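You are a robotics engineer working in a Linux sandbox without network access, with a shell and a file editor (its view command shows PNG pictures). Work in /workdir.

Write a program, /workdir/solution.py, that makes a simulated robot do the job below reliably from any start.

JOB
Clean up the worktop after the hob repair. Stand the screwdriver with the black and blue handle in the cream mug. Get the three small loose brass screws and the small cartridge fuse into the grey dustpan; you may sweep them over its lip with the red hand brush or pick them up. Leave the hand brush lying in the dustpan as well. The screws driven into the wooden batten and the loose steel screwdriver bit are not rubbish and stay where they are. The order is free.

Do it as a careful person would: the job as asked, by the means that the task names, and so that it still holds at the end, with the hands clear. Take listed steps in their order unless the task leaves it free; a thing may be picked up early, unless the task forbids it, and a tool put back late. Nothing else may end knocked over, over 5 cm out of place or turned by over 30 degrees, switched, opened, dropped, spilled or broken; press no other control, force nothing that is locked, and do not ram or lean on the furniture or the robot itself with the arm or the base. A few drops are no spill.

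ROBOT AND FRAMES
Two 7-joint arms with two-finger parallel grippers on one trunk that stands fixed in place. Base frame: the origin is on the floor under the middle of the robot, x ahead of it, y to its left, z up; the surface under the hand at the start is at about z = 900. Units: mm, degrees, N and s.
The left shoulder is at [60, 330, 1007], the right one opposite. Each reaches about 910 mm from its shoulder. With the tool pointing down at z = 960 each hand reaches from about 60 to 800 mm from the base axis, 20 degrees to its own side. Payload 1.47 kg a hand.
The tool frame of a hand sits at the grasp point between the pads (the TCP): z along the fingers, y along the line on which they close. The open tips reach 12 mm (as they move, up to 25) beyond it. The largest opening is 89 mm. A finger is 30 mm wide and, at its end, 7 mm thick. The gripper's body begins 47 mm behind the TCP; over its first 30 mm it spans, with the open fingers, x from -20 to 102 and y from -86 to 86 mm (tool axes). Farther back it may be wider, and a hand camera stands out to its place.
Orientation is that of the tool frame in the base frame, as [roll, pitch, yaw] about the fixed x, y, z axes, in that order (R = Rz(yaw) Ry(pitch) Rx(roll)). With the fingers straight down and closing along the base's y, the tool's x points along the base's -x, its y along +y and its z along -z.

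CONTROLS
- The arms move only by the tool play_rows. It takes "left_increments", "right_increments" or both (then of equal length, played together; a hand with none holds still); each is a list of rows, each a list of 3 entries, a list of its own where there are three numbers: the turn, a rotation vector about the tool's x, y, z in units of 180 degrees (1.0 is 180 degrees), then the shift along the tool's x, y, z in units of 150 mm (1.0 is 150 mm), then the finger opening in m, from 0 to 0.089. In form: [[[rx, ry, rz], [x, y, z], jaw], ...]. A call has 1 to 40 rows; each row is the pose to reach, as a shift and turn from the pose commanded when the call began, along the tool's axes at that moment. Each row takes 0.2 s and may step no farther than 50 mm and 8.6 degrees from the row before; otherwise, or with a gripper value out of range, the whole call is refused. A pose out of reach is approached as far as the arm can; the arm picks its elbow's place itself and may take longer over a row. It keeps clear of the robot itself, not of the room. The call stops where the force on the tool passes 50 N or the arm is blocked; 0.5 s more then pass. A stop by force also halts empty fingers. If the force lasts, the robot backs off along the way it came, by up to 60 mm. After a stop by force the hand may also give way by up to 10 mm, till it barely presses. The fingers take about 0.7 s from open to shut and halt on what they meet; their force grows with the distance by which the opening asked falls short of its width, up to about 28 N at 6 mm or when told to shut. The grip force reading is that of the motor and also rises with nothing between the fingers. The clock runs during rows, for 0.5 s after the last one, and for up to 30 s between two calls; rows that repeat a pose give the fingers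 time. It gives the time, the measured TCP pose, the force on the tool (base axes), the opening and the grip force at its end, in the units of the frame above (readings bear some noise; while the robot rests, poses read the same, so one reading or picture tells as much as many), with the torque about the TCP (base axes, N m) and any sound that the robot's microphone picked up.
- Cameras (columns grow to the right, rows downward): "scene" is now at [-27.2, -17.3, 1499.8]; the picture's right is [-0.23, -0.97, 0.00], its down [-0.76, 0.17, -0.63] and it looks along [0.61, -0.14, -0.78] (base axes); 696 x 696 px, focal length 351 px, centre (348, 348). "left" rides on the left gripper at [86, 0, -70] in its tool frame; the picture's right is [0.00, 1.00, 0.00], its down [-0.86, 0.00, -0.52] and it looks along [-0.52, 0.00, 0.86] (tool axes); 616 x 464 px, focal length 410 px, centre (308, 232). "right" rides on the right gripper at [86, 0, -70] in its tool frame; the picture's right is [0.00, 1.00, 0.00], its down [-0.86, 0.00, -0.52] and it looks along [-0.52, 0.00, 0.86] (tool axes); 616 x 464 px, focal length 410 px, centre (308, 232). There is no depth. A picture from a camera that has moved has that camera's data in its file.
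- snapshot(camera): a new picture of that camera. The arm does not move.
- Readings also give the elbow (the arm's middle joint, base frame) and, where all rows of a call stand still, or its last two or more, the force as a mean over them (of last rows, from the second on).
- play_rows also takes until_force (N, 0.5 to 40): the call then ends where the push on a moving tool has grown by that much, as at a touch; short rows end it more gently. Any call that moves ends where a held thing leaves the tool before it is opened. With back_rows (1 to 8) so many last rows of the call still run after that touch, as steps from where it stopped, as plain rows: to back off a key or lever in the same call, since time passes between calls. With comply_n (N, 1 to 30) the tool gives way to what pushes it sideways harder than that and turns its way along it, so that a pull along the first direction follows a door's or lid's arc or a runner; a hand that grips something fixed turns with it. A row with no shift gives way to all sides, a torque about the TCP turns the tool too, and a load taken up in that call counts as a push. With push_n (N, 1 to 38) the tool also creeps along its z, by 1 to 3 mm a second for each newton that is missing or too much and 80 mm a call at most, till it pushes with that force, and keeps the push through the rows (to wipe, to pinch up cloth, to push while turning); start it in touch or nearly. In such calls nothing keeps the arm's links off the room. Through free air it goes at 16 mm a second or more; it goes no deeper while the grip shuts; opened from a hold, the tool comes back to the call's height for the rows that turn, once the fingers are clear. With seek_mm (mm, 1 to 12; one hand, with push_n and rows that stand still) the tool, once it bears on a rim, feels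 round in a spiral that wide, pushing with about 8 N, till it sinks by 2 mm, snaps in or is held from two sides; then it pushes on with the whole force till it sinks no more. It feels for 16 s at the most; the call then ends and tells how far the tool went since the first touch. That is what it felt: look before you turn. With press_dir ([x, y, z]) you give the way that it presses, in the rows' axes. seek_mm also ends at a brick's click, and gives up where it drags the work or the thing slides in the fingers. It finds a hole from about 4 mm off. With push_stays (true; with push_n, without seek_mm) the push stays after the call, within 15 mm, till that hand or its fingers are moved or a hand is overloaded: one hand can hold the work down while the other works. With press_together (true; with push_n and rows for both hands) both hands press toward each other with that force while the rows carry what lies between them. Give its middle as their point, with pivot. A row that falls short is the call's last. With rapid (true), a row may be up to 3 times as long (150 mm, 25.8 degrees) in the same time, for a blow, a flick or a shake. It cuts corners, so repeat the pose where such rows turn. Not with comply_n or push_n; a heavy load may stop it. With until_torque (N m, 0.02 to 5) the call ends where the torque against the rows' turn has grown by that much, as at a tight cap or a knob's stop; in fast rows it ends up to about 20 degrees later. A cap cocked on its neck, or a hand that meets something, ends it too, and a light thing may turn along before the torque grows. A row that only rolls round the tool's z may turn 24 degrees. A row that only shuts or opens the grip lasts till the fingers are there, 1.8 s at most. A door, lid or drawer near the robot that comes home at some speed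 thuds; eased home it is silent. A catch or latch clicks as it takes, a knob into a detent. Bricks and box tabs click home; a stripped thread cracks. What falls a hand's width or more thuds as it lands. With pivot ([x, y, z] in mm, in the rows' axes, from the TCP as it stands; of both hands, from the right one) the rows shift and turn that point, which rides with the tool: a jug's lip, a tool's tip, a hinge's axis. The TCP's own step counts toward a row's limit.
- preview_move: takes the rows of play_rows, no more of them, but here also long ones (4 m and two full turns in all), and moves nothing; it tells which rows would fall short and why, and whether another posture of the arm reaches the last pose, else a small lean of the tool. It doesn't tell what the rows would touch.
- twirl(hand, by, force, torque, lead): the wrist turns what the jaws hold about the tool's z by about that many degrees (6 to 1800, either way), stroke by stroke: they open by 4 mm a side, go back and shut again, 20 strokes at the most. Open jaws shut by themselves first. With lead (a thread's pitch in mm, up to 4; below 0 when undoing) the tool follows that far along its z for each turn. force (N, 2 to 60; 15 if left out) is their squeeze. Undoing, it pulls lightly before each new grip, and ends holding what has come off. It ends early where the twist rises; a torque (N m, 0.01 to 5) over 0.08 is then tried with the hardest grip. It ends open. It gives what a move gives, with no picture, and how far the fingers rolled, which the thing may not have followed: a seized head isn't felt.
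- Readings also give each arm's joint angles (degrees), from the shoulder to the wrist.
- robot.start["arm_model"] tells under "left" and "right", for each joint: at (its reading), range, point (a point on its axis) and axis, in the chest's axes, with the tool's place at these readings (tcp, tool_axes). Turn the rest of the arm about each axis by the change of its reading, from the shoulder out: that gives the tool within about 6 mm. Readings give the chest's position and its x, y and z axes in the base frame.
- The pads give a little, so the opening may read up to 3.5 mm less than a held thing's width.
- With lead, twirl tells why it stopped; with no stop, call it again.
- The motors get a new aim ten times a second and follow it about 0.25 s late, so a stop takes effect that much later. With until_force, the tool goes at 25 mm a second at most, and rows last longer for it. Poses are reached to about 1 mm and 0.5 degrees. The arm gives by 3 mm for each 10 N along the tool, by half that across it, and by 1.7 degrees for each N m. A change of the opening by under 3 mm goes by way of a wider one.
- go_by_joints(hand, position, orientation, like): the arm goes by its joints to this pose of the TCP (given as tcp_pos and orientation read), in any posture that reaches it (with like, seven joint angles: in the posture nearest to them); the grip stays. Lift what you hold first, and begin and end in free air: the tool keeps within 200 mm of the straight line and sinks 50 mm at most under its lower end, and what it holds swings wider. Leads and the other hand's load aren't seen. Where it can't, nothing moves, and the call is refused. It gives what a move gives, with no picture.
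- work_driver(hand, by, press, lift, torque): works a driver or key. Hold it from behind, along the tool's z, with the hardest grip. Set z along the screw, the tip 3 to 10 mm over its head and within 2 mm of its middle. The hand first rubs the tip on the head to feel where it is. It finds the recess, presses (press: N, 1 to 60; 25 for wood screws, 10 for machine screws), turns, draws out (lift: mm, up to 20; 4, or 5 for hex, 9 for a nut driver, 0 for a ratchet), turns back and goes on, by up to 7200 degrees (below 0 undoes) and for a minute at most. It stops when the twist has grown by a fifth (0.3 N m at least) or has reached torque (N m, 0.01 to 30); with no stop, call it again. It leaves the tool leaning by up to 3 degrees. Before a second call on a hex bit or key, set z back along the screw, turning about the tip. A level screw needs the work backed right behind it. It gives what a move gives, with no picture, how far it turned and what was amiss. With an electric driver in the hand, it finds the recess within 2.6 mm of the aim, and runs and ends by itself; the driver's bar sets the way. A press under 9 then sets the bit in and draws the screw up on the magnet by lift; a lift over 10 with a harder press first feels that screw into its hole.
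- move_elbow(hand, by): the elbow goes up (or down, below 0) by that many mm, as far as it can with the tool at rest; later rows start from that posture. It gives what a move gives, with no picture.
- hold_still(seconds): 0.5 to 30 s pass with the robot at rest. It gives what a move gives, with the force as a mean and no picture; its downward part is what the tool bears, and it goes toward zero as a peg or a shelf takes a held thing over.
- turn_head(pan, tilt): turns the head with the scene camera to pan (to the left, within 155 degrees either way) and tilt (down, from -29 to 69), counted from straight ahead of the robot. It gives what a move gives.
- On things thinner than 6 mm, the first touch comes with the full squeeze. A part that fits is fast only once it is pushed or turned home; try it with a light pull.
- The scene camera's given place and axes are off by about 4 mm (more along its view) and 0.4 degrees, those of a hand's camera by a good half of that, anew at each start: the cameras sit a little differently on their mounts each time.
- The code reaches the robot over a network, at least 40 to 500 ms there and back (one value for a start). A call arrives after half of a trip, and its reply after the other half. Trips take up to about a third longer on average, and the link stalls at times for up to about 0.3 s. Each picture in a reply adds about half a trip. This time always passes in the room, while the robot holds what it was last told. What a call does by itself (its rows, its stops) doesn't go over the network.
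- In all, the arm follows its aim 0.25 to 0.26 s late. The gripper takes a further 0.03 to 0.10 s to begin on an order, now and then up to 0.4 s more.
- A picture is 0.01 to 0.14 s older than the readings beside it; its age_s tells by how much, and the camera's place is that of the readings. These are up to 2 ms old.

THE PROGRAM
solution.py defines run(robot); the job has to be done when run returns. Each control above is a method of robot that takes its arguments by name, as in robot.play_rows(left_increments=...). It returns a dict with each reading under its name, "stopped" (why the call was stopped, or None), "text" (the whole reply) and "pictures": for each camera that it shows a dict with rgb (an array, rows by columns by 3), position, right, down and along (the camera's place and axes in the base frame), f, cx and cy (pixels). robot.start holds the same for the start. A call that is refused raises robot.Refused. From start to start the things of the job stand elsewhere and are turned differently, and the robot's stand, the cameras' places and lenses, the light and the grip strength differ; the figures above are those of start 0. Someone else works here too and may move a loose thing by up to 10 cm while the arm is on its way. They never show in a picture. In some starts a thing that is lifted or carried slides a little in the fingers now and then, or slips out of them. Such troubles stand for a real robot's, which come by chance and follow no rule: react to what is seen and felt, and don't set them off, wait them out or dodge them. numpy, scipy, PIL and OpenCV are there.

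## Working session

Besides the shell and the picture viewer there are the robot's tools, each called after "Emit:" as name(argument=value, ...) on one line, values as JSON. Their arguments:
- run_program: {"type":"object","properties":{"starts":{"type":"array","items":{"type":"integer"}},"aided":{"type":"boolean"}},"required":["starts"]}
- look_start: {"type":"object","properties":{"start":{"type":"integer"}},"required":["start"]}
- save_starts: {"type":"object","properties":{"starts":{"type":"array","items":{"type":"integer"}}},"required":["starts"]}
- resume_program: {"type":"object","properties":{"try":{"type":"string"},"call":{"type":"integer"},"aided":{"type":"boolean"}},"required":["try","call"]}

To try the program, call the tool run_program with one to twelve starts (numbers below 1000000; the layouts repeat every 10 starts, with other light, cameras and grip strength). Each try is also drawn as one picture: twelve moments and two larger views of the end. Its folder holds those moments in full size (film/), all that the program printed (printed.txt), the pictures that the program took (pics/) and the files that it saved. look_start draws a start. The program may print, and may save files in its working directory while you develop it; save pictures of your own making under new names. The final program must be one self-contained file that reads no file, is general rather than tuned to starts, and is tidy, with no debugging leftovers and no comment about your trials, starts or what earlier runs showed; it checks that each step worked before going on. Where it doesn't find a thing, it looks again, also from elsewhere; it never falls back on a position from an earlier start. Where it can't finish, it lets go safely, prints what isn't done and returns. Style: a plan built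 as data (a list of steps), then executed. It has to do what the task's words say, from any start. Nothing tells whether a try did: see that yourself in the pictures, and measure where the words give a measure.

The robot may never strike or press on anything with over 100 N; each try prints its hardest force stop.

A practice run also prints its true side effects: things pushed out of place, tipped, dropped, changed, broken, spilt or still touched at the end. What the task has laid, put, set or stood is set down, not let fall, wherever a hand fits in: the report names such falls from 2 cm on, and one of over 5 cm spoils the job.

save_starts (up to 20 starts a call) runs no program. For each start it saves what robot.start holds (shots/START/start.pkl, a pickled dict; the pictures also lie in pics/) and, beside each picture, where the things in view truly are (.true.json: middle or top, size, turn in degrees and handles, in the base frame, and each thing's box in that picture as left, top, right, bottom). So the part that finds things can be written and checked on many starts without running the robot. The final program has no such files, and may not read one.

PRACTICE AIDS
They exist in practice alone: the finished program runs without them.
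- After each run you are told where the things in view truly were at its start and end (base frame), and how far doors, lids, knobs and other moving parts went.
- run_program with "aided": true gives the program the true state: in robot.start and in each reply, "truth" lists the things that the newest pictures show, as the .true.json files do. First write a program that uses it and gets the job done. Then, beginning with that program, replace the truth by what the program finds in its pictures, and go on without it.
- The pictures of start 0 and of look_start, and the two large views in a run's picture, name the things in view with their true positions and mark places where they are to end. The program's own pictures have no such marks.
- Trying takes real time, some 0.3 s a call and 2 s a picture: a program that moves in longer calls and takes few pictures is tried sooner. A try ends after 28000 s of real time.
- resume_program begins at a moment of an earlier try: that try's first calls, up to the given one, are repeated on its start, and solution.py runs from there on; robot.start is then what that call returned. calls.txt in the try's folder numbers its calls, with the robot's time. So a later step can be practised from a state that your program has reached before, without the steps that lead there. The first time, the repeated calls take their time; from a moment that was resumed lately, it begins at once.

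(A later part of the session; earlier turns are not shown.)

View /workdir/dev/scenes0.png

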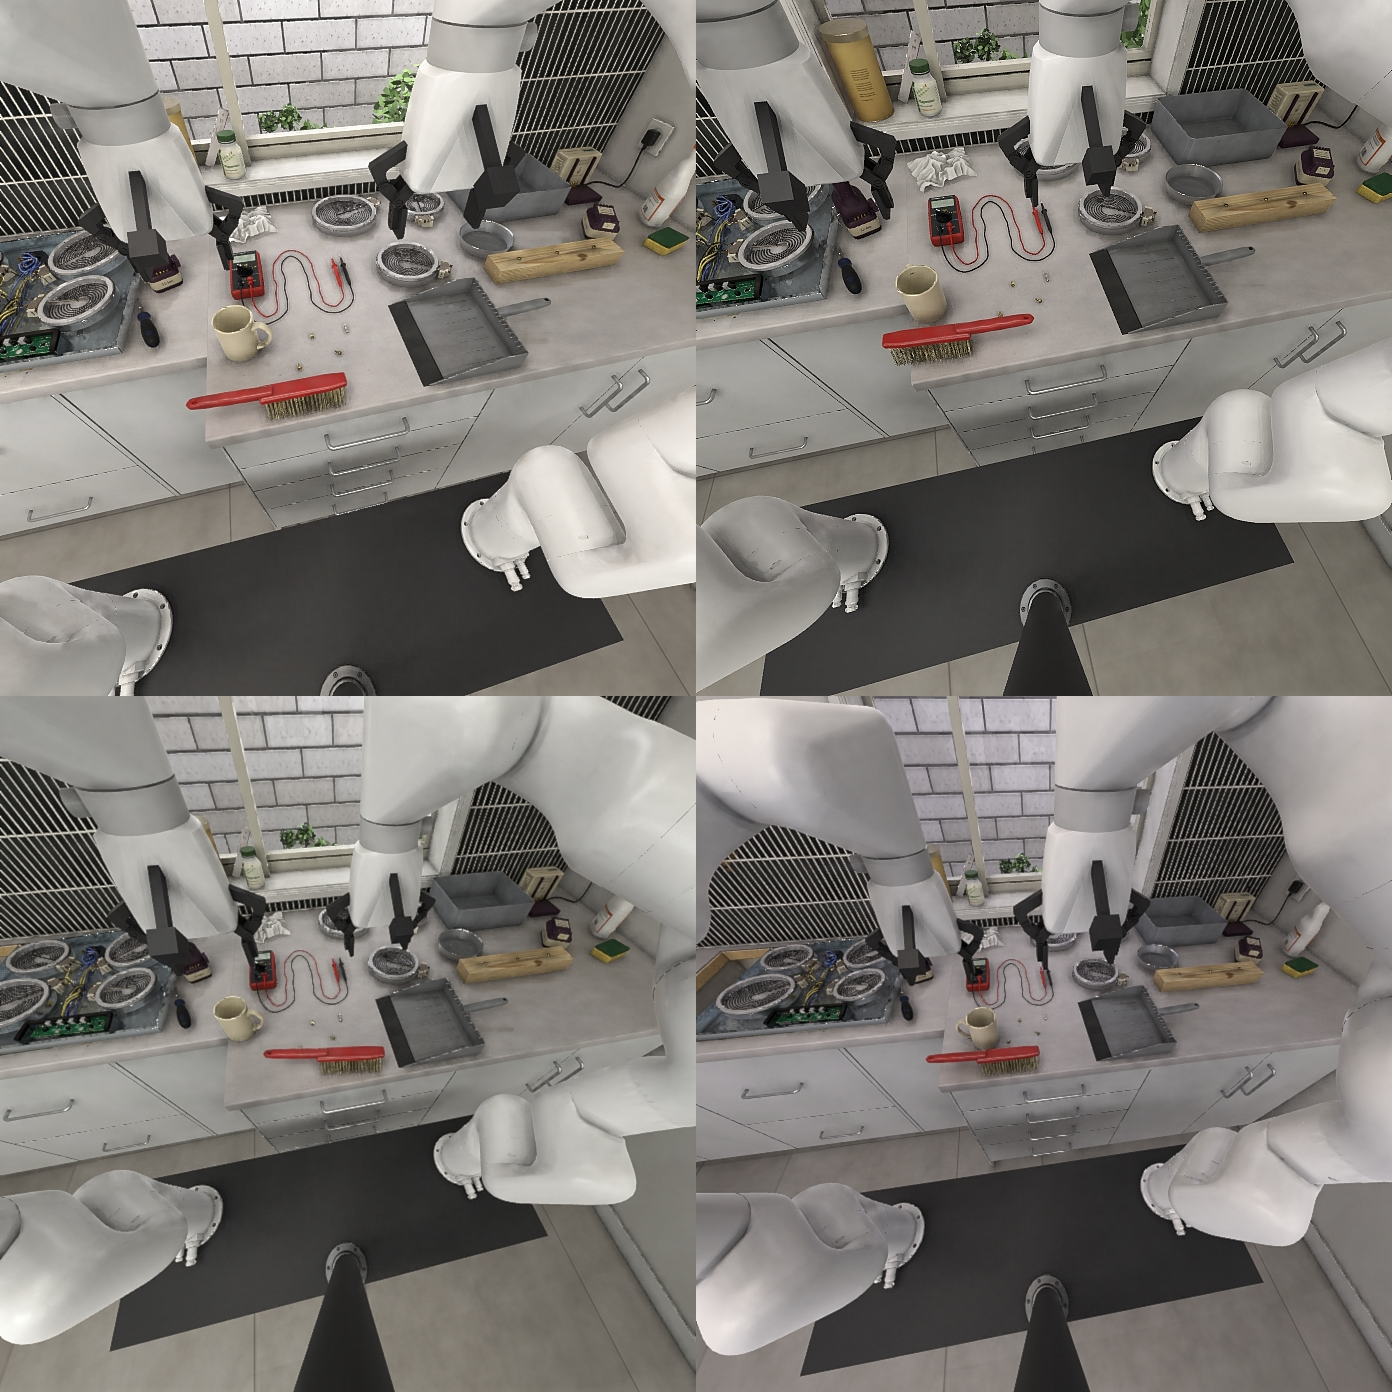

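View /workdir/dev/scenes4.png

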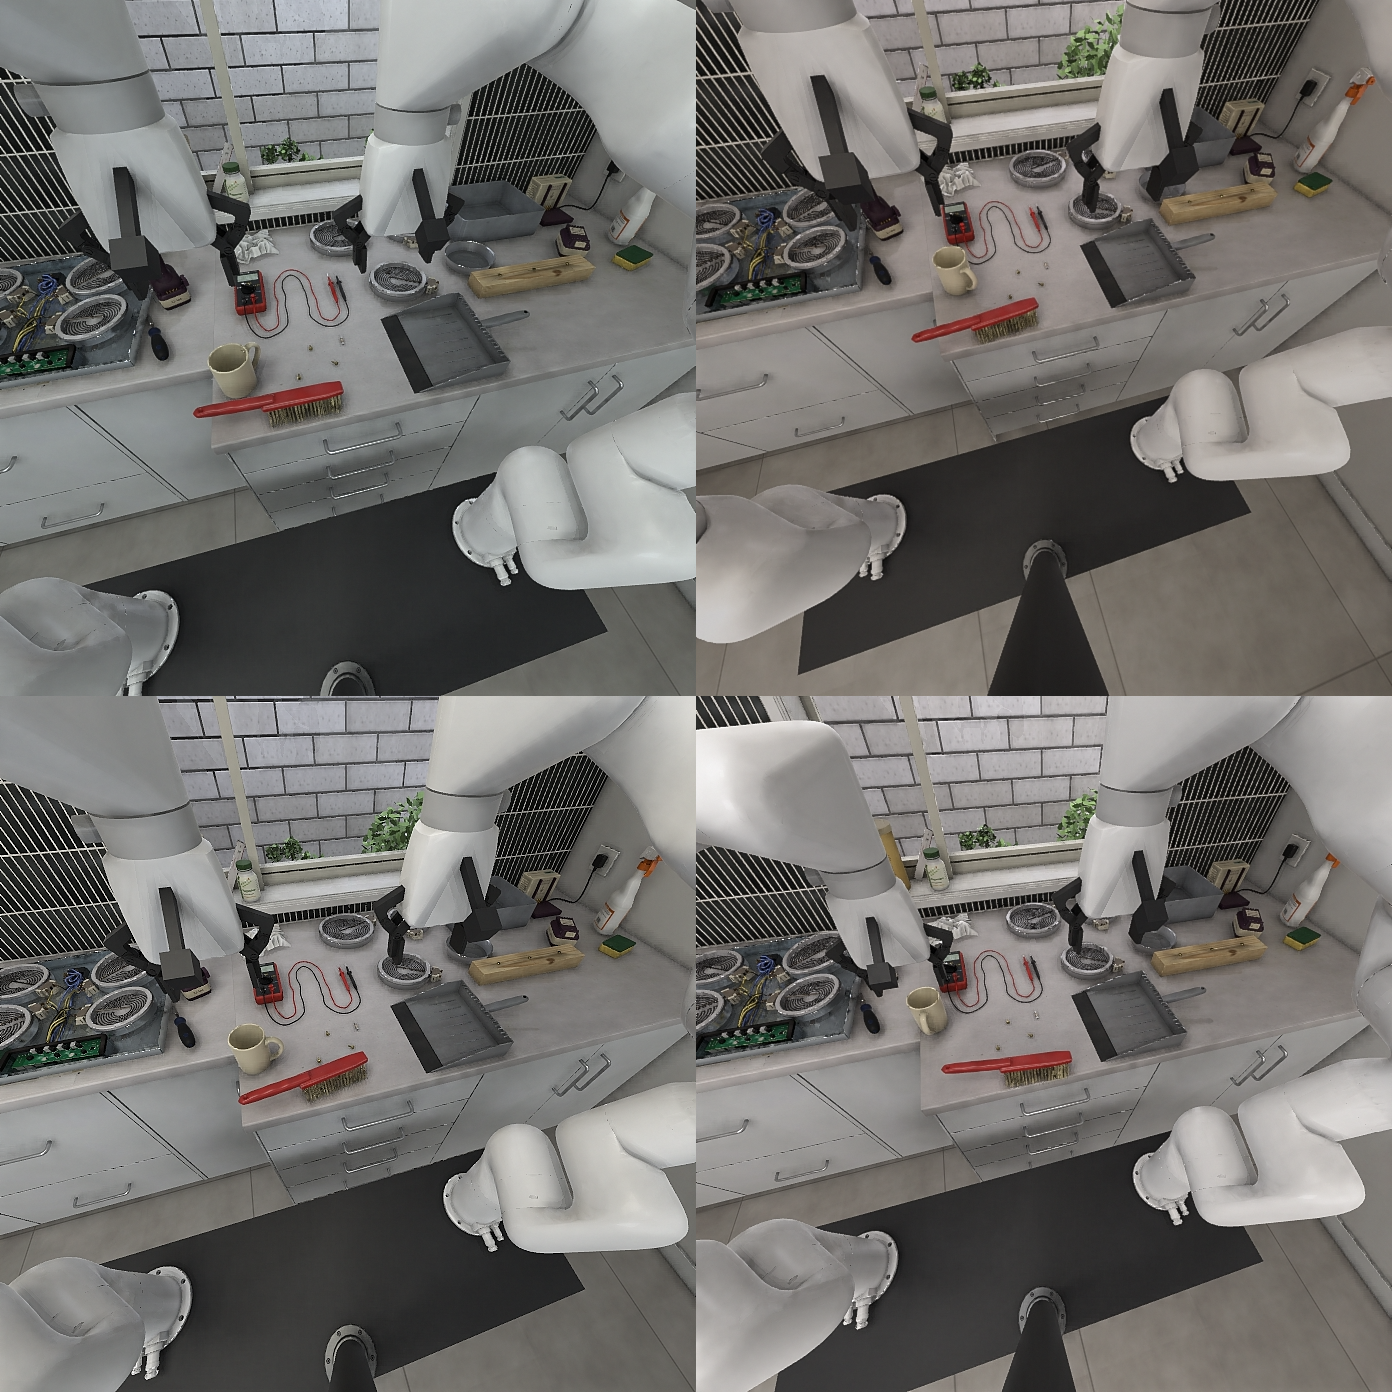

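View /workdir/dev/scenes8.png

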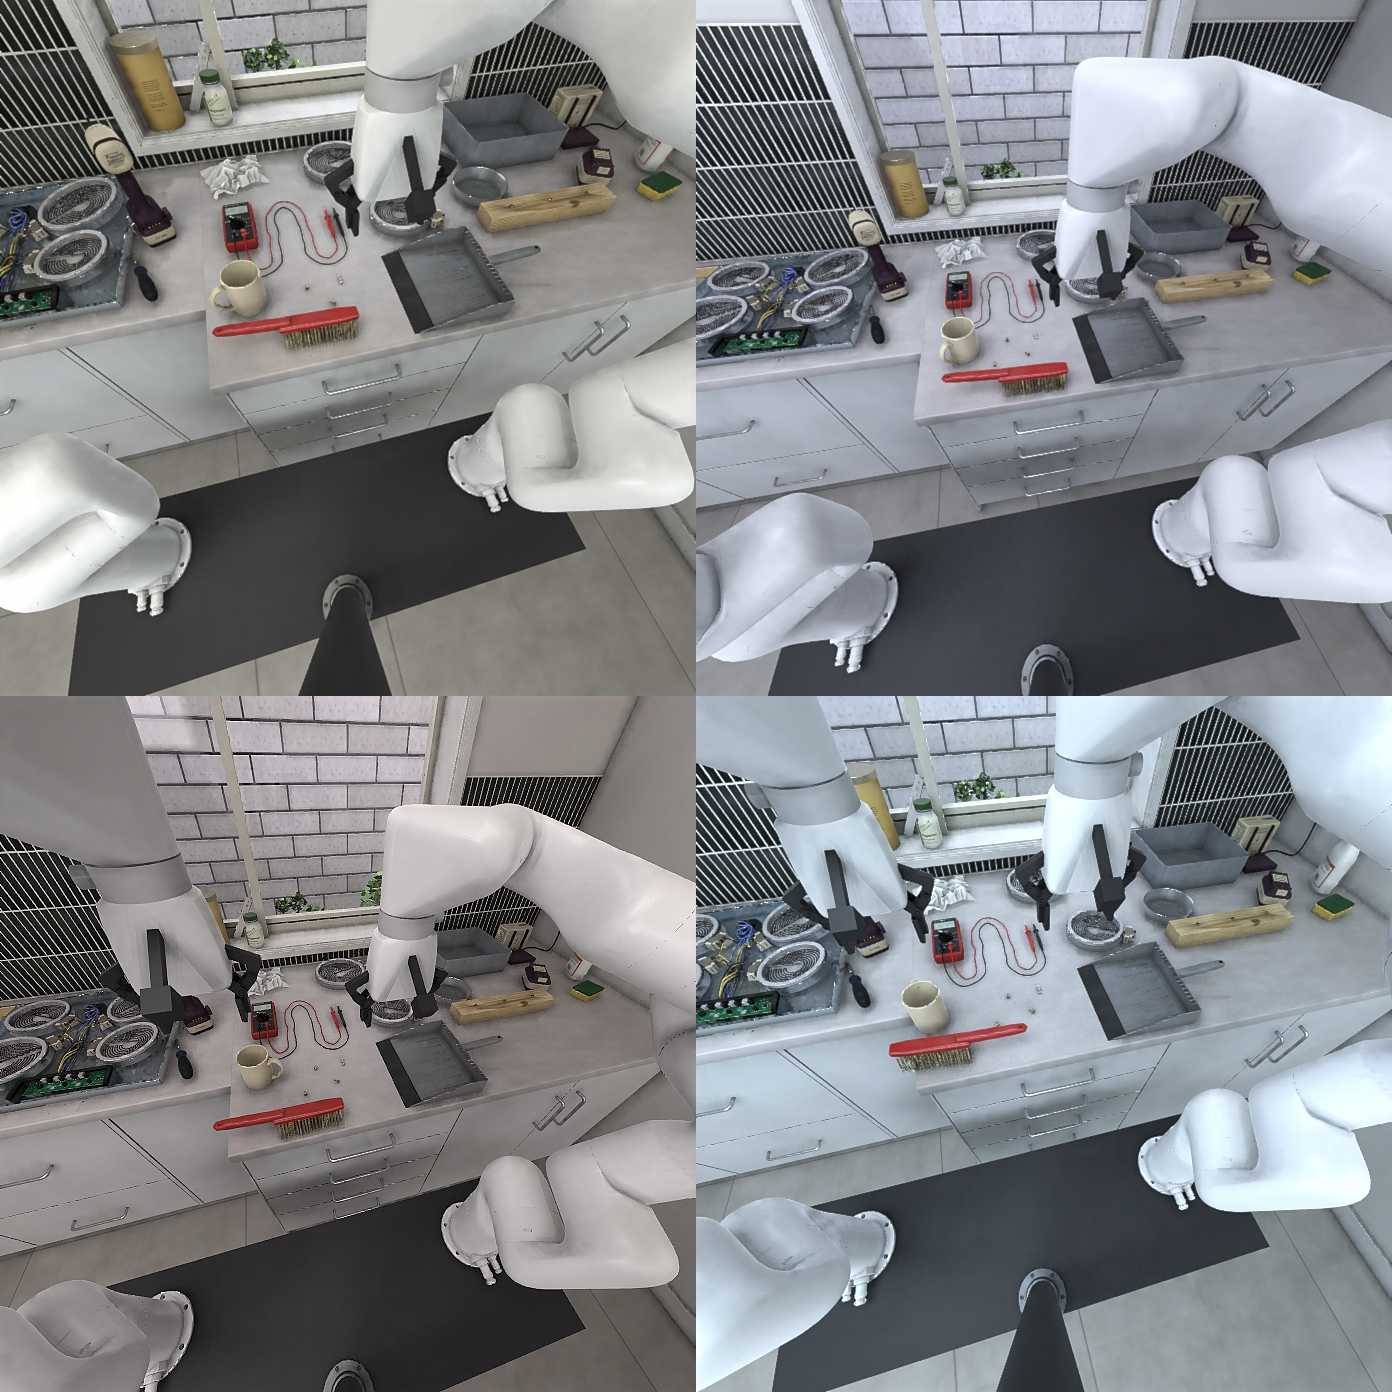

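```bash
cd /workdir && python3 - <<'E'
import json,glob
names={}
for f in glob.glob('shots/*/pics/*.true.json'):
    for t in json.load(open(f))['things']:
        k=(t['name'],'top' in t)
        if k not in names: names[k]=(f,t)
for k,(f,t) in names.items(): print(f[6:9],{a:b for a,b in t.items() if a not in('box','corners','foot_top_z')})
E
cat > dev/base.py <<'E'
import pickle
import numpy as np
from scipy.spatial.transform import Rotation as Rot

SH = {"left": np.array([60., 330., 1007.]), "right": np.array([60., -330., 1007.])}
def wrap(a): return (a + 180) % 360 - 180
def rot(yaw, lean=0.0):
    return (Rot.from_euler("z", yaw, degrees=True) * Rot.from_euler("x", 180, degrees=True) * Rot.from_euler("y", lean, degrees=True)).as_matrix()
class B:
    def __init__(s, robot):
        s.r = robot; s.last = robot.start; s.jaw = {"left": 89., "right": 89.}; s.shots = []
    def pose(s, h):
        return np.array(s.last[h + "_tcp_pos"]), Rot.from_euler("xyz", s.last[h + "_orientation"], degrees=True).as_matrix()
    def az(s, h, p): 
        d = p - SH[h]; return np.degrees(np.arctan2(d[1], d[0]))
    def go(s, h, p, yaw, lean=0., jaw=None, step=40., astep=8., **kw):
        p = np.array(p, float)
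        if jaw is not None: s.jaw[h] = jaw
        p0, R0 = s.pose(h)
        y0 = np.degrees(np.arctan2(R0[0, 1], -R0[1, 1]))
        M = rot(y0).T @ R0
        l0 = np.degrees(np.arctan2(M[0, 2], M[0, 0]))
        a0 = s.az(h, p0); a1 = s.az(h, p)
        y0 = a0 + wrap(y0 - a0); y1 = a1 + wrap(yaw - a1)
        n = int(max(np.linalg.norm(p - p0) / step, np.hypot(y1 - y0, lean - l0) / astep)) + 1
        way = [(p0 + (p - p0) * t, rot(y0 + (y1 - y0) * t, l0 + (lean - l0) * t)) for t in np.arange(1, n + 1) / n]
        for i in range(0, n, 38):
            p0, R0 = s.pose(h)
            rows = [[list(Rot.from_matrix(R0.T @ R).as_rotvec() / np.pi), list(R0.T @ (q - p0) / 150), s.jaw[h] / 1000] for q, R in way[i:i + 38]]
            s.last = s.r.play_rows(**{h + "_increments": rows}, **kw)
        print("go", h, p, yaw, lean, "->", s.last[h + "_tcp_pos"], s.last[h + "_orientation"], s.last[h + "_joint angles"], s.last["stopped"], list(s.last.get("pictures", {})), s.last["time_s"])
        return s.last
    def snap(s, cam, name):
        r = s.r.snapshot(camera=cam)
        pickle.dump(r, open(f"{name}.pkl", "wb"))
        return r
    def view(s, h, at, height, yaw, name, jaw=None):
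        R = rot(yaw, 31)
        s.go(h, np.array([at[0], at[1], 900 + height]) - R @ [86, 0, -70], yaw, 31, jaw=jaw)
        return s.snap(h, name)
E
cat dev/base.py > solution.py; cat >> solution.py <<'E'
def run(robot):
    b = B(robot)
    print([m for m in dir(robot) if not m.startswith('_')])
    r = b.go("left", [380, 330, 1250], 180 - 25)
    print(r["text"]); print(r.keys())
    b.go("left", [480, 330, 1200], 0)
    r = b.view("left", [620, 300], 400, 0, "drv400")
    print(r["text"]); print(r.keys())
    b.view("left", [600, 300], 260, 0, "drv260")
    b.view("left", [500, 100], 330, 0, "mug330")
    b.go("left", [400, 450, 1250], 0)
    b.go("right", [400, -200, 1250], 90)
    b.view("right", [480, -50], 420, 0, "mid420")
    b.view("right", [470, -80], 220, 0, "mid220")
    b.view("right", [440, -400], 400, 0, "pan400")
    b.view("right", [650, -600], 380, 0, "bat380")
    b.go("right", [400, -600, 1250], 0)
    b.snap("scene", "scene")
E
```

```text
3/p {'name': 'bit screwdriver', 'centre': [672.0, 353.0, 914.0], 'size': [33.0, 33.0, 166.0], 'yaw': 108.0, 'tilt': 92}
3/p {'name': 'case screw', 'centre': [494.0, -57.0, 904.0], 'size': [10.0, 10.0, 17.0], 'yaw': -50.0, 'tilt': 78}
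3/p {'name': 'dustpan', 'centre': [490.0, -378.0, 932.0], 'size': [343.0, 245.0, 64.0], 'yaw': 90.0, 'tilt': 0, 'handles': [[490.0, -497.0, 949.0]]}
3/p {'name': '13 amp fuse', 'centre': [557.0, -90.0, 903.0], 'size': [6.0, 6.0, 25.0], 'yaw': -90.0, 'tilt': 90}
3/p {'name': 'hand brush', 'centre': [390.0, 91.0, 939.0], 'size': [284.0, 36.0, 78.0], 'yaw': -90.0, 'tilt': 0, 'handles': [[390.0, 175.0, 963.0]]}
3/p {'name': 'mug', 'centre': [490.0, 111.0, 947.0], 'size': [116.0, 78.0, 95.0], 'yaw': 85.0, 'tilt': 0, 'handles': [[495.0, 164.0, 955.0]]}
3/p {'name': 'red lead plug', 'centre': [723.0, 108.0, 943.0], 'size': [10.0, 18.0, 18.0], 'yaw': -90.0, 'tilt': 0}
3/p {'name': 'black lead plug', 'centre': [723.0, 132.0, 943.0], 'size': [10.0, 18.0, 18.0], 'yaw': -90.0, 'tilt': 0}
8/p {'name': 'mug', 'top': [490.0, 71.0, 907.0], 'size': [51.0, 51.0], 'yaw': 112.0}
8/p {'name': 'front right outer spade', 'centre': [713.0, 566.0, 937.0], 'size': [16.0, 4.0, 6.0], 'yaw': 80.0, 'tilt': 4}
8/p {'name': 'large heating element', 'centre': [713.0, 748.0, 933.0], 'size': [234.0, 200.0, 29.0], 'yaw': -53.0, 'tilt': 5}
8/p {'name': 'front right black wire', 'centre': [735.0, 592.0, 930.0], 'top_z': 935.0}
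8/p {'name': 'front right inner spade', 'centre': [737.0, 559.0, 936.0], 'size': [16.0, 4.0, 6.0], 'yaw': 80.0, 'tilt': 4}
8/p {'name': 'front left black wire', 'centre': [762.0, 626.0, 926.0], 'top_z': 930.0}
8/p {'name': 'small heating element', 'centre': [705.0, 465.0, 934.0], 'size': [200.0, 165.0, 29.0], 'yaw': 80.0, 'tilt': 4}
8/p {'name': 'front left inner spade', 'centre': [771.0, 647.0, 932.0], 'size': [16.0, 4.0, 6.0], 'yaw': -53.0, 'tilt': 4}
17/ {'name': 'black test lead', 'centre': [657.0, -48.0, 905.0], 'top_z': 944.0}
17/ {'name': 'meter dial', 'centre': [728.0, 70.0, 939.0], 'moves': 'turns', 'axis': [0.0, 0.0, -1.0], 'pivot': [728.0, 70.0, 933.0], 'now': 0.0, 'shut_open': [0.0, 165.0]}
2/p {'name': 'black test probe', 'centre': [667.0, -134.0, 907.0], 'size': [16.0, 14.0, 130.0], 'yaw': -90.0, 'tilt': 88}
2/p {'name': 'red test probe', 'centre': [667.0, -110.0, 907.0], 'size': [16.0, 14.0, 130.0], 'yaw': -90.0, 'tilt': 88}
2/p {'name': 'scorched heating element', 'centre': [631.0, -315.0, 914.0], 'size': [200.0, 165.0, 29.0], 'yaw': -120.0, 'tilt': 0}
2/p {'name': 'red test lead', 'centre': [642.0, 2.0, 905.0], 'top_z': 944.0}
7/p {'name': 'multimeter', 'centre': [740.0, 70.0, 919.0], 'size': [79.0, 160.0, 39.0], 'yaw': -90.0, 'tilt': 0}
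12/ {'name': 'impact driver', 'centre': [740.0, 334.0, 1039.0], 'size': [95.0, 223.0, 113.0], 'yaw': -67.0, 'tilt': 90}
```

Emit:
run_program(starts=[0], aided=true)

```text
start 0: the program ran to its end; ended at 37 s after 21 calls; force stops 0; side effects: none; picture: runs/002_start0/film.png
truly, at the start (base frame, mm): bit screwdriver middle [622.0, 303.0, 914.0], turned 108.0 degrees; mug top [503.0, 93.0, 907.0], turned -109.0 degrees; case screw middle [444.0, -106.0, 904.0], turned -50.0 degrees; dustpan middle [440.0, -428.0, 932.0], turned 90.0 degrees; case screw middle [505.0, -60.0, 904.0], turned -90.0 degrees; case screw middle [425.0, -20.0, 904.0], turned -90.0 degrees; 13 amp fuse middle [507.0, -140.0, 903.0], turned -90.0 degrees; hand brush middle [340.0, 41.0, 939.0], turned -90.0 degrees; mug middle [497.0, 76.0, 947.0], turned -109.0 degrees; black lead plug middle [673.0, 82.0, 943.0], turned -90.0 degrees; red lead plug middle [673.0, 58.0, 943.0], turned -90.0 degrees; black test lead middle [657.0, -48.0, 905.0]
truly, at the end (base frame, mm): bit screwdriver middle [622.0, 303.0, 914.0], turned 108.0 degrees; mug top [503.0, 93.0, 907.0], turned -109.0 degrees; case screw middle [444.0, -106.0, 904.0], turned -50.0 degrees; dustpan middle [440.0, -428.0, 932.0], turned 90.0 degrees; case screw middle [505.0, -60.0, 904.0], turned -90.0 degrees; case screw middle [425.0, -20.0, 904.0], turned -90.0 degrees; 13 amp fuse middle [507.0, -140.0, 903.0], turned -90.0 degrees; hand brush middle [340.0, 41.0, 939.0], turned -90.0 degrees; support batten middle [605.0, -730.0, 922.0], turned -90.0 degrees; small heating element middle [705.0, 465.0, 934.0], turned 80.0 degrees
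truly, parts that move: meter dial turns from 0 (shut) to 165 (open) degrees: 0 at the start, 0 to 0 on the way, 0 at the end; top tool drawer slides from 0 (shut) to 420 (open) mm: 0 at the start, 0 to 0 on the way, 0 at the end; spare battery release button turns from 0 (shut) to 14 (open) degrees: -0 at the start, -0 to -0 on the way, -0 at the end
84.6, -17.6, 119.4, -134.2]
right_elbow: [79.6, -435.8, 1284.6]
left joints allow a turn about the tool's z of: [360.0, -30.0]
chest position: [0.1, -0.1, 1007.1]
chest axes: [[1.0, 0.0, 0.0], [0.0, 1.0, 0.0], [0.0, 0.0, 1.0]]
head pan, tilt: [-13.0, 51.0]
dict_keys(['stopped', 'text', 'time_s', 'left_tcp_pos', 'left_orientation', 'left_ft_force', 'left_wrist_torque', 'left_gripper_width', 'left_gripper_force', 'left_joint angles', 'left_elbow', 'right_tcp_pos', 'right_orientation', 'right_ft_force', 'right_wrist_torque', 'right_gripper_width', 'right_gripper_force', 'right_joint angles', 'right_elbow', "left joints allow a turn about the tool's z of", 'chest position', 'chest axes', 'head pan, tilt', 'truth', 'pictures'])
go left [ 480.  330. 1200.] 0 0.0 -> [479.1, 331.5, 1200.3] [-180.0, -0.1, 0.0] [-3.4, -5.9, 2.9, 84.6, 0.3, 101.3, -0.5] None [] 14.2
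go left [ 582.33627738  300.         1195.70501451] 0 31 -> [582.3, 298.9, 1195.7] [-179.8, -30.7, -0.3] [-1.9, -12.7, 5.3, 104.8, -0.8, 57.2, 3.5] None [] 15.6
taken
dict_keys(['stopped', 'text', 'taken', 'truth', 'pictures'])
go left [ 562.33627738  300.         1055.70501451] 0 31 -> [564.4, 299.9, 1053.2] [-179.9, -31.3, 0.2] [-1.8, -16.0, 5.5, 131.5, -1.2, 33.2, 5.0] None [] 17.3
go left [ 462.33627738  100.         1125.70501451] 0 31 -> [462.1, 100.9, 1129.4] [-179.8, -31.1, 0.0] [3.0, -25.9, 27.6, 123.2, -4.8, 53.1, 33.0] None [] 19.1
go left [ 400.  450. 1250.] 0 0.0 -> [402.5, 450.8, 1246.6] [179.7, -0.1, 0.0] [-3.4, -12.2, -12.8, 82.0, -2.5, 109.9, -16.7] None [] 21.8
go right [ 400. -200. 1250.] 90 0.0 -> [399.7, -199.4, 1250.3] [-179.9, 0.1, 90.0] [61.5, -13.7, -31.0, 80.5, -7.6, 111.2, -61.6] None [] 24.8
go right [ 442.33627738  -50.         1215.70501451] 0 31 -> [441.7, -51.4, 1217.5] [-179.8, -31.2, -0.1] [47.7, -16.2, -1.1, 102.5, -23.5, 72.4, 49.5] None [] 27.8
go right [ 432.33627738  -80.         1015.70501451] 0 31 -> [431.8, -79.9, 1014.1] [180.0, -31.1, -0.1] [44.8, -21.3, -3.6, 139.3, -32.6, 42.3, 62.0] None [] 29.7
go right [ 402.33627738 -400.         1195.70501451] 0 31 -> [406.3, -397.9, 1194.8] [180.0, -30.7, 0.2] [40.5, -55.6, -27.3, 125.9, -32.2, 75.9, 17.6] None [] 32.4
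go right [ 612.33627738 -600.         1175.70501451] 0 31 -> [611.1, -602.4, 1176.3] [179.9, -31.0, -0.3] [84.2, -35.9, -87.1, 83.6, -32.4, 66.1, -7.5] None [] 35.0
go right [ 400. -600. 1250.] 0 0.0 -> [398.3, -597.6, 1249.1] [179.9, -0.3, 0.4] [72.7, -23.1, -80.9, 64.8, -25.7, 116.3, -19.9] None [] 36.9
```

```bash
cd /workdir && ls runs/002_start0 runs/002_start0/pics && head -c 600 runs/002_start0/printed.txt && python3 - <<'E'
import pickle, numpy as np
from PIL import Image
ims=[]
for n in ['drv400','drv260','mug330','mid220','pan400','bat380']:
    r=pickle.load(open(f'runs/002_start0/{n}.pkl','rb'))
    p=list(r['pictures'].values())[0]
    print(n,r['taken'],{k:v for k,v in p.items() if k!='rgb'})
    print([ (t['name'],t.get('centre',t.get('top')),t.get('size')) for t in r['truth'] if t['name'] not in ('case screw','mug','dustpan','hand brush') and 'lead' not in t['name']] if isinstance(r['truth'],list) else r['truth'])
    ims.append(p['rgb'])
Image.fromarray(np.vstack([np.hstack(ims[i:i+2]) for i in (0,2,4)])).save('dev/v.png')
E
```

```text
runs/002_start0:
bat380.pkl
calls.txt
drv260.pkl
drv400.pkl
film
film.png
mid220.pkl
mid420.pkl
mug330.pkl
pan400.pkl
pics
printed.txt
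scene.pkl
solution.py

runs/002_start0/pics:
000_left.json
000_left.png
000_right.json
000_right.png
000_scene.json
000_scene.png
007_left.json
007_left.png
009_left.json
009_left.png
011_left.json
011_left.png
017_right.json
017_right.png
019_right.json
019_right.png
021_right.json
021_right.png
024_right.json
024_right.png
026_scene.json
026_scene.png
['Refused', 'start']
go left [ 380.  330. 1250.] 155 0.0 -> [380.9, 329.0, 1249.8] [-180.0, -0.3, 155.1] [-21.3, -19.9, 14.5, 87.8, 5.1, 111.6, 149.4] None [] 9.7
time_s: 9.7
left_tcp_pos: [380.9, 329.0, 1249.8]
left_orientation: [-180.0, -0.3, 155.1]
left_ft_force: [-0.6, -0.4, -0.3]
left_wrist_torque: [0.0, 0.01, 0.03]
left_gripper_width: 88.8
left_gripper_force: 0.0
left_joint angles: [-21.3, -19.9, 14.5, 87.8, 5.1, 111.6, 149.4]
left_elbow: [16.4, 298.1, 1298.5]
right_tcp_pos: [329.6, -211.1, 1269.9]
right_orientation: [-180.0, 0.0, -180.0]
right_ft_force: [0.4, 0.6, 0.5]
right_wrist_torqudrv400  {'position': array([ 619.9,  297.5, 1299.6]), 'right': array([-0.0045, -1.    , -0.0026]), 'down': array([-1.    ,  0.0045,  0.0085]), 'along': array([-0.0085,  0.0027, -1.    ]), 'f': 410.0, 'cx': 308.0, 'cy': 232.0, 'age_s': 0.053}
[('bit screwdriver', [622.0, 303.0, 914.0], [33.0, 33.0, 166.0]), ('13 amp fuse', [507.0, -140.0, 903.0], [6.0, 6.0, 25.0]), ('impact driver', [790.0, 284.0, 1039.0], [95.0, 223.0, 113.0]), ('cross bit', [705.0, 331.0, 912.0], [7.0, 7.0, 24.0]), ('small heating element', [705.0, 465.0, 934.0], [200.0, 165.0, 29.0]), ('battery pack', [793.0, 284.0, 934.0], [77.0, 68.0, 115.0]), ('meter dial', [728.0, 70.0, 939.0], None)]
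drv260  {'position': array([ 601.2,  299.5, 1157.7]), 'right': array([ 5.2e-03, -1.0e+00, -7.0e-04]), 'down': array([-1.    , -0.0052, -0.    ]), 'along': array([ 0.e+00,  7.e-04, -1.e+00]), 'f': 410.0, 'cx': 308.0, 'cy': 232.0, 'age_s': 0.052}
[('bit screwdriver', [622.0, 303.0, 914.0], [33.0, 33.0, 166.0]), ('13 amp fuse', [507.0, -140.0, 903.0], [6.0, 6.0, 25.0]), ('cross bit', [705.0, 331.0, 912.0], [7.0, 7.0, 24.0]), ('impact driver', [790.0, 284.0, 1039.0], [95.0, 223.0, 113.0]), ('small heating element', [705.0, 465.0, 934.0], [200.0, 165.0, 29.0]), ('battery pack', [793.0, 284.0, 934.0], [77.0, 68.0, 115.0]), ('meter dial', [728.0, 70.0, 939.0], None)]
mug330  {'position': array([ 498.6,   99.5, 1233.9]), 'right': array([-5.0e-04, -1.0e+00, -2.3e-03]), 'down': array([-1.0e+00,  5.0e-04,  2.9e-03]), 'along': array([-0.0029,  0.0023, -1.    ]), 'f': 410.0, 'cx': 308.0, 'cy': 232.0, 'age_s': 0.034}
[('bit screwdriver', [622.0, 303.0, 914.0], [33.0, 33.0, 166.0]), ('13 amp fuse', [507.0, -140.0, 903.0], [6.0, 6.0, 25.0]), ('meter dial', [728.0, 70.0, 939.0], None), ('multimeter', [740.0, 70.0, 919.0], [79.0, 160.0, 39.0]), ('impact driver', [790.0, 284.0, 1039.0], [95.0, 223.0, 113.0])]
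mid220  {'position': array([ 470.3,  -80.7, 1118.8]), 'right': array([-1.8e-03, -1.0e+00, -3.0e-04]), 'down': array([-1.    ,  0.0018,  0.0026]), 'along': array([-2.6e-03,  3.0e-04, -1.0e+00]), 'f': 410.0, 'cx': 308.0, 'cy': 232.0, 'age_s': 0.033}
[('bit screwdriver', [622.0, 303.0, 914.0], [33.0, 33.0, 166.0]), ('13 amp fuse', [507.0, -140.0, 903.0], [6.0, 6.0, 25.0]), ('top tool drawer', [529.0, -141.0, 756.0], None), ('red test probe', [717.0, -160.0, 907.0], [16.0, 14.0, 130.0]), ('black test probe', [717.0, -184.0, 907.0], [16.0, 14.0, 130.0])]
pan400  {'position': array([ 445.1, -398.9, 1299.5]), 'right': array([ 2.5e-03, -1.0e+00, -5.0e-04]), 'down': array([-1.    , -0.0025,  0.0083]), 'along': array([-8.3e-03,  5.0e-04, -1.0e+00]), 'f': 410.0, 'cx': 308.0, 'cy': 232.0, 'age_s': 0.035}
[('bit screwdriver', [622.0, 303.0, 914.0], [33.0, 33.0, 166.0]), ('13 amp fuse', [507.0, -140.0, 903.0], [6.0, 6.0, 25.0]), ('flat bit', [597.0, -503.0, 903.0], [7.0, 6.0, 24.0]), ('left batten screw', [605.0, -620.0, 932.0], [10.0, 10.0, 31.0]), ('scorched heating element', [681.0, -365.0, 914.0], [200.0, 165.0, 29.0]), ('small heating element', [705.0, 465.0, 934.0], [200.0, 165.0, 29.0])]
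bat380  {'position': array([ 649.6, -602.8, 1281.2]), 'right': array([-0.0055, -1.    ,  0.0021]), 'down': array([-1.    ,  0.0055,  0.0046]), 'along': array([-0.0046, -0.0021, -1.    ]), 'f': 410.0, 'cx': 308.0, 'cy': 232.0, 'age_s': 0.031}
[('bit screwdriver', [622.0, 303.0, 914.0], [33.0, 33.0, 166.0]), ('13 amp fuse', [507.0, -140.0, 903.0], [6.0, 6.0, 25.0]), ('left batten screw', [605.0, -620.0, 932.0], [10.0, 10.0, 31.0]), ('middle batten screw', [605.0, -730.0, 932.0], [10.0, 10.0, 31.0]), ('support batten', [605.0, -730.0, 922.0], [360.0, 68.0, 44.0]), ('flat bit', [597.0, -503.0, 903.0], [7.0, 6.0, 24.0]), ('parts dish', [735.0, -600.0, 918.0], [152.0, 148.0, 35.0]), ('right batten screw', [605.0, -840.0, 932.0], [10.0, 10.0, 31.0]), ('scorched heating element', [681.0, -365.0, 914.0], [200.0, 165.0, 29.0]), ('spare battery release button', [671.0, -932.0, 955.0], None)]
```

View /workdir/dev/v.png

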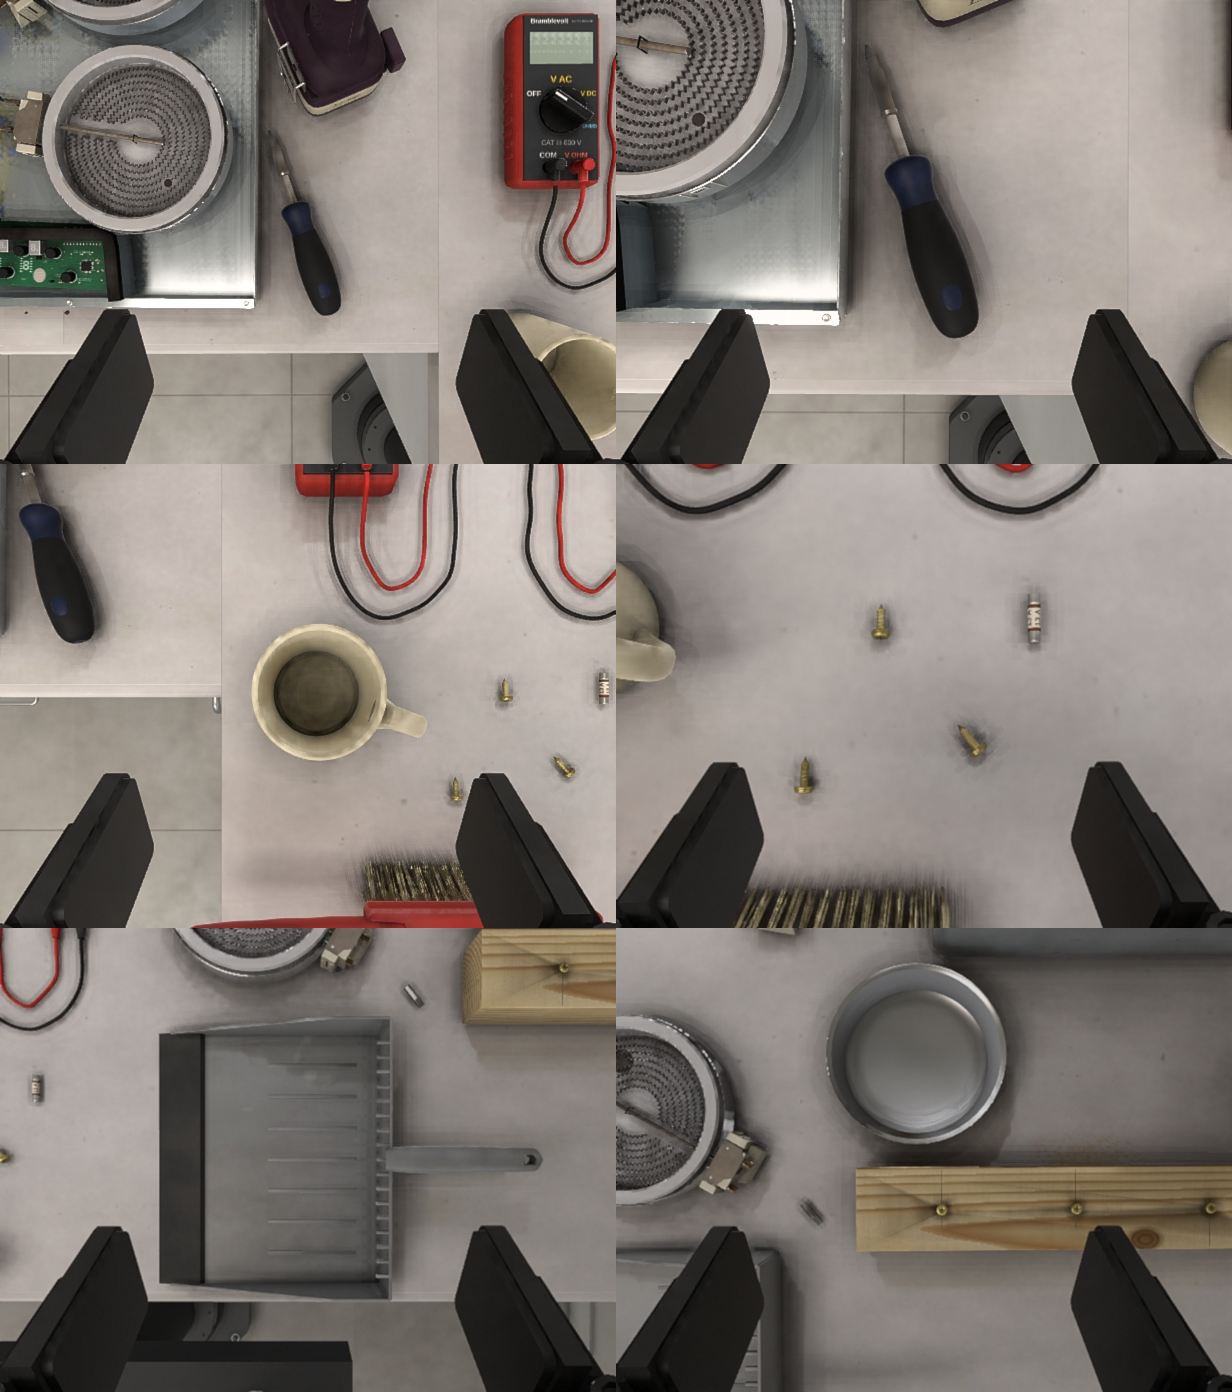

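```bash
cd /workdir && cat dev/base.py > solution.py; cat >> solution.py <<'E'
def run(robot):
    b = B(robot)
    b.go("left", [380, 330, 1250], 90)
    b.go("right", [400, -200, 1250], 90)
    b.view("right", [340, 40], 400, 0, "brush400")
    # right camera looks horizontally at left hand
    def side(h, cam, yaw, name, lean=100):
        R = rot(yaw, lean)
        b.go(h, np.array(cam) - R @ [86, 0, -70], yaw, lean)
        b.snap(h, name)
    side("right", [450, -20, 1290], 90, "g0", 110)
    for yaw, jaw in ((90, 89), (90, 55), (90, 28), (0, 28)):
        b.go("left", [450, 250, 1180], yaw, jaw=jaw)
        r = b.go("left", [450, 250, 1180], yaw, jaw=jaw)
        print(r["left_gripper_width"])
        b.snap("right", f"g_{yaw}_{jaw}")
        b.snap("left", f"f_{yaw}_{jaw}")
    b.go("left", [450, 450, 1250], 0)
    b.go("right", [400, -200, 1250], 90)
    side("right", [200, -380, 1150], 0, "panside", 70)
    b.go("right", [400, -200, 1250], 0)
    side("right", [160, 40, 1150], 0, "brushside", 65)
E
```

```text
(no output)
```

Emit:
run_program(starts=[0], aided=true)

```text
start 0: the program ran to its end; ended at 41 s after 29 calls; force stops 0; side effects: none; picture: runs/003_start0/film.png
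truly, at the start (base frame, mm): bit screwdriver middle [622.0, 303.0, 914.0], turned 108.0 degrees; mug top [503.0, 93.0, 907.0], turned -109.0 degrees; case screw middle [444.0, -106.0, 904.0], turned -50.0 degrees; dustpan middle [440.0, -428.0, 932.0], turned 90.0 degrees; case screw middle [505.0, -60.0, 904.0], turned -90.0 degrees; case screw middle [425.0, -20.0, 904.0], turned -90.0 degrees; 13 amp fuse middle [507.0, -140.0, 903.0], turned -90.0 degrees; hand brush middle [340.0, 41.0, 939.0], turned -90.0 degrees; mug middle [497.0, 76.0, 947.0], turned -109.0 degrees; black lead plug middle [673.0, 82.0, 943.0], turned -90.0 degrees; red lead plug middle [673.0, 58.0, 943.0], turned -90.0 degrees; black test lead middle [657.0, -48.0, 905.0]
truly, at the end (base frame, mm): bit screwdriver middle [622.0, 303.0, 914.0], turned 108.0 degrees; mug top [503.0, 93.0, 907.0], turned -109.0 degrees; case screw middle [444.0, -106.0, 904.0], turned -50.0 degrees; dustpan middle [440.0, -428.0, 932.0], turned 90.0 degrees; case screw middle [505.0, -60.0, 904.0], turned -90.0 degrees; case screw middle [425.0, -20.0, 904.0], turned -90.0 degrees; 13 amp fuse middle [507.0, -140.0, 903.0], turned -90.0 degrees; hand brush middle [340.0, 41.0, 939.0], turned -90.0 degrees; mug middle [497.0, 76.0, 947.0], turned -109.0 degrees; small heating element middle [705.0, 465.0, 934.0], turned 80.0 degrees; impact driver middle [790.0, 284.0, 1039.0], turned -67.0 degrees; black test lead middle [657.0, -48.0, 905.0]; top tool drawer middle [529.0, -141.0, 756.0], slid to 0.0 (shut 0.0, open 420.0)
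truly, parts that move: meter dial turns from 0 (shut) to 165 (open) degrees: 0 at the start, 0 to 0 on the way, 0 at the end; top tool drawer slides from 0 (shut) to 420 (open) mm: 0 at the start, 0 to 0 on the way, 0 at the end
go left [ 380.  330. 1250.] 90 0.0 -> [380.1, 329.7, 1251.3] [179.9, -0.2, 90.0] [-11.1, -19.5, 7.6, 87.8, 2.5, 111.4, 87.0] None [] 7.4
go right [ 400. -200. 1250.] 90 0.0 -> [399.5, -200.7, 1250.9] [-179.9, 0.0, 90.0] [61.6, -13.8, -31.2, 80.5, -7.6, 111.3, -61.6] None [] 10.4
go right [ 302.33627738   40.         1195.70501451] 0 31 -> [303.8, 41.3, 1195.9] [-179.8, -31.3, -0.3] [49.8, -16.1, 17.8, 103.1, -24.2, 80.2, 69.4] None [] 13.4
go right [ 450.           75.19221578 1233.12784465] 90 110 -> [449.3, 74.8, 1231.8] [-0.2, -70.0, -89.4] [31.6, 24.8, -10.3, 104.0, -57.6, -88.7, 48.2] None [] 17.2
go left [ 450.  250. 1180.] 90 0.0 -> [451.0, 249.8, 1177.3] [-179.8, 0.3, 90.0] [-8.0, -11.9, 16.2, 94.2, 3.6, 97.5, 98.4] None [] 19.4
go left [ 450.  250. 1180.] 90 0.0 -> [449.3, 250.7, 1181.1] [-179.9, -0.2, 90.1] [-8.0, -12.1, 16.3, 93.6, 3.2, 98.1, 98.5] None [] 20.2
88.8
go left [ 450.  250. 1180.] 90 0.0 -> [449.2, 250.8, 1180.6] [179.6, -0.1, 90.0] [-8.0, -12.6, 16.2, 94.3, 3.4, 97.4, 98.3] None [] 21.2
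go left [ 450.  250. 1180.] 90 0.0 -> [450.0, 249.6, 1179.6] [-179.8, 0.3, 90.0] [-8.0, -11.9, 16.2, 93.7, 3.6, 97.9, 98.4] None [] 22.7
54.9
go left [ 450.  250. 1180.] 90 0.0 -> [449.9, 249.5, 1179.7] [-179.9, -0.2, 90.0] [-7.9, -12.0, 16.4, 93.8, 3.2, 97.9, 98.6] None [] 24.2
go left [ 450.  250. 1180.] 90 0.0 -> [451.0, 249.3, 1179.8] [-179.9, -0.2, 90.0] [-7.9, -11.7, 16.4, 93.6, 3.1, 97.9, 98.7] None [] 25.0
28.1
go left [ 450.  250. 1180.] 0 0.0 -> [449.6, 250.1, 1180.4] [179.7, -0.2, -0.2] [1.1, -11.9, 8.6, 94.2, 2.0, 97.4, 9.6] None [] 28.2
go left [ 450.  250. 1180.] 0 0.0 -> [449.9, 250.5, 1179.2] [179.7, -0.2, -0.1] [1.1, -12.0, 8.6, 94.4, 2.0, 97.2, 9.7] None [] 29.0
28.1
go left [ 450.  450. 1250.] 0 0.0 -> [448.4, 451.7, 1249.9] [-179.8, 0.2, -0.1] [-9.2, -2.6, -7.6, 71.6, -0.6, 111.0, -17.1] None [] 31.0
go right [ 400. -200. 1250.] 90 0.0 -> [417.2, -106.0, 1244.4] [-179.8, -37.8, 89.8] [-7.3, 21.1, 35.9, 50.1, -158.3, -95.0, 120.3] None [] 33.9
go right [ 236.36475113 -380.         1045.24502458] 0 70 -> [243.4, -366.5, 1053.5] [179.3, -68.9, 4.5] [-63.2, -66.2, -33.3, 171.6, -138.0, -67.5, 79.7] None [] 37.0
go right [ 400. -200. 1250.] 0 0.0 -> [370.8, -231.4, 1210.1] [-179.7, -13.7, 0.8] [-73.7, -20.0, 64.5, 79.5, -159.5, -94.8, 175.1] None [] 39.3
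go right [ 187.09637458   40.         1042.47425199] 0 65 -> [278.7, -90.6, 1122.0] [179.7, -40.5, 0.3] [-44.6, -69.8, 39.4, 118.5, -134.1, -77.8, 175.0] None [] 41.1
```

```bash
cd /workdir && cat > dev/util.py <<'E'
import pickle, numpy as np, cv2
from PIL import Image
def load(path):
    r=pickle.load(open(path,'rb'))
    return list(r['pictures'].values())[0]
def proj(p,P):
    d=np.asarray(P,float)-p['position']
    z=d@p['along']
    return np.stack([p['cx']+p['f']*(d@p['right'])/z,p['cy']+p['f']*(d@p['down'])/z],-1)
def rectify(p,origin,u,v,size,res):
    i,j=np.meshgrid(np.arange(size[0]),np.arange(size[1]))
    P=np.array(origin,float)+i[...,None]*res*np.array(u,float)+j[...,None]*res*np.array(v,float)
    q=proj(p,P).astype(np.float32)
    return cv2.remap(p['rgb'],q[...,0]-.5,q[...,1]-.5,cv2.INTER_CUBIC)
def grid(im,step,col=(0,255,255)):
    im=im.copy(); o=im.copy()
    o[::step]=col; o[:,::step]=col
    return cv2.addWeighted(im,.7,o,.3,0)
def sheet(ims,cols,path,scale=1):
    h=max(i.shape[0] for i in ims); w=max(i.shape[1] for i in ims)
    out=np.zeros((h*((len(ims)+cols-1)//cols),w*cols,3),np.uint8)
    for k,i in enumerate(ims):
        if i.ndim==2: i=np.dstack([i]*3)
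        out[k//cols*h:k//cols*h+i.shape[0],k%cols*w:k%cols*w+i.shape[1]]=i
    if scale!=1: out=cv2.resize(out,None,fx=scale,fy=scale,interpolation=cv2.INTER_AREA if scale<1 else cv2.INTER_CUBIC)
    Image.fromarray(out).save(path)
E
python3 - <<'E'
import sys; sys.path.insert(0,'dev')
from util import *
d='runs/003_start0/'
ims=[]
for n in ['g_90_89','g_90_55','g_90_28','g_0_28']:
    p=load(d+n+'.pkl')
    ims.append(grid(rectify(p,[330,250,1180+200],[1,0,0],[0,0,-1],(480,480),.5),40))
sheet(ims,2,'dev/v.png')
sheet([load(d+n+'.pkl')['rgb'] for n in ['brush400','f_90_28','panside','brushside']],2,'dev/v2.png')
E
```

```text
(no output)
```

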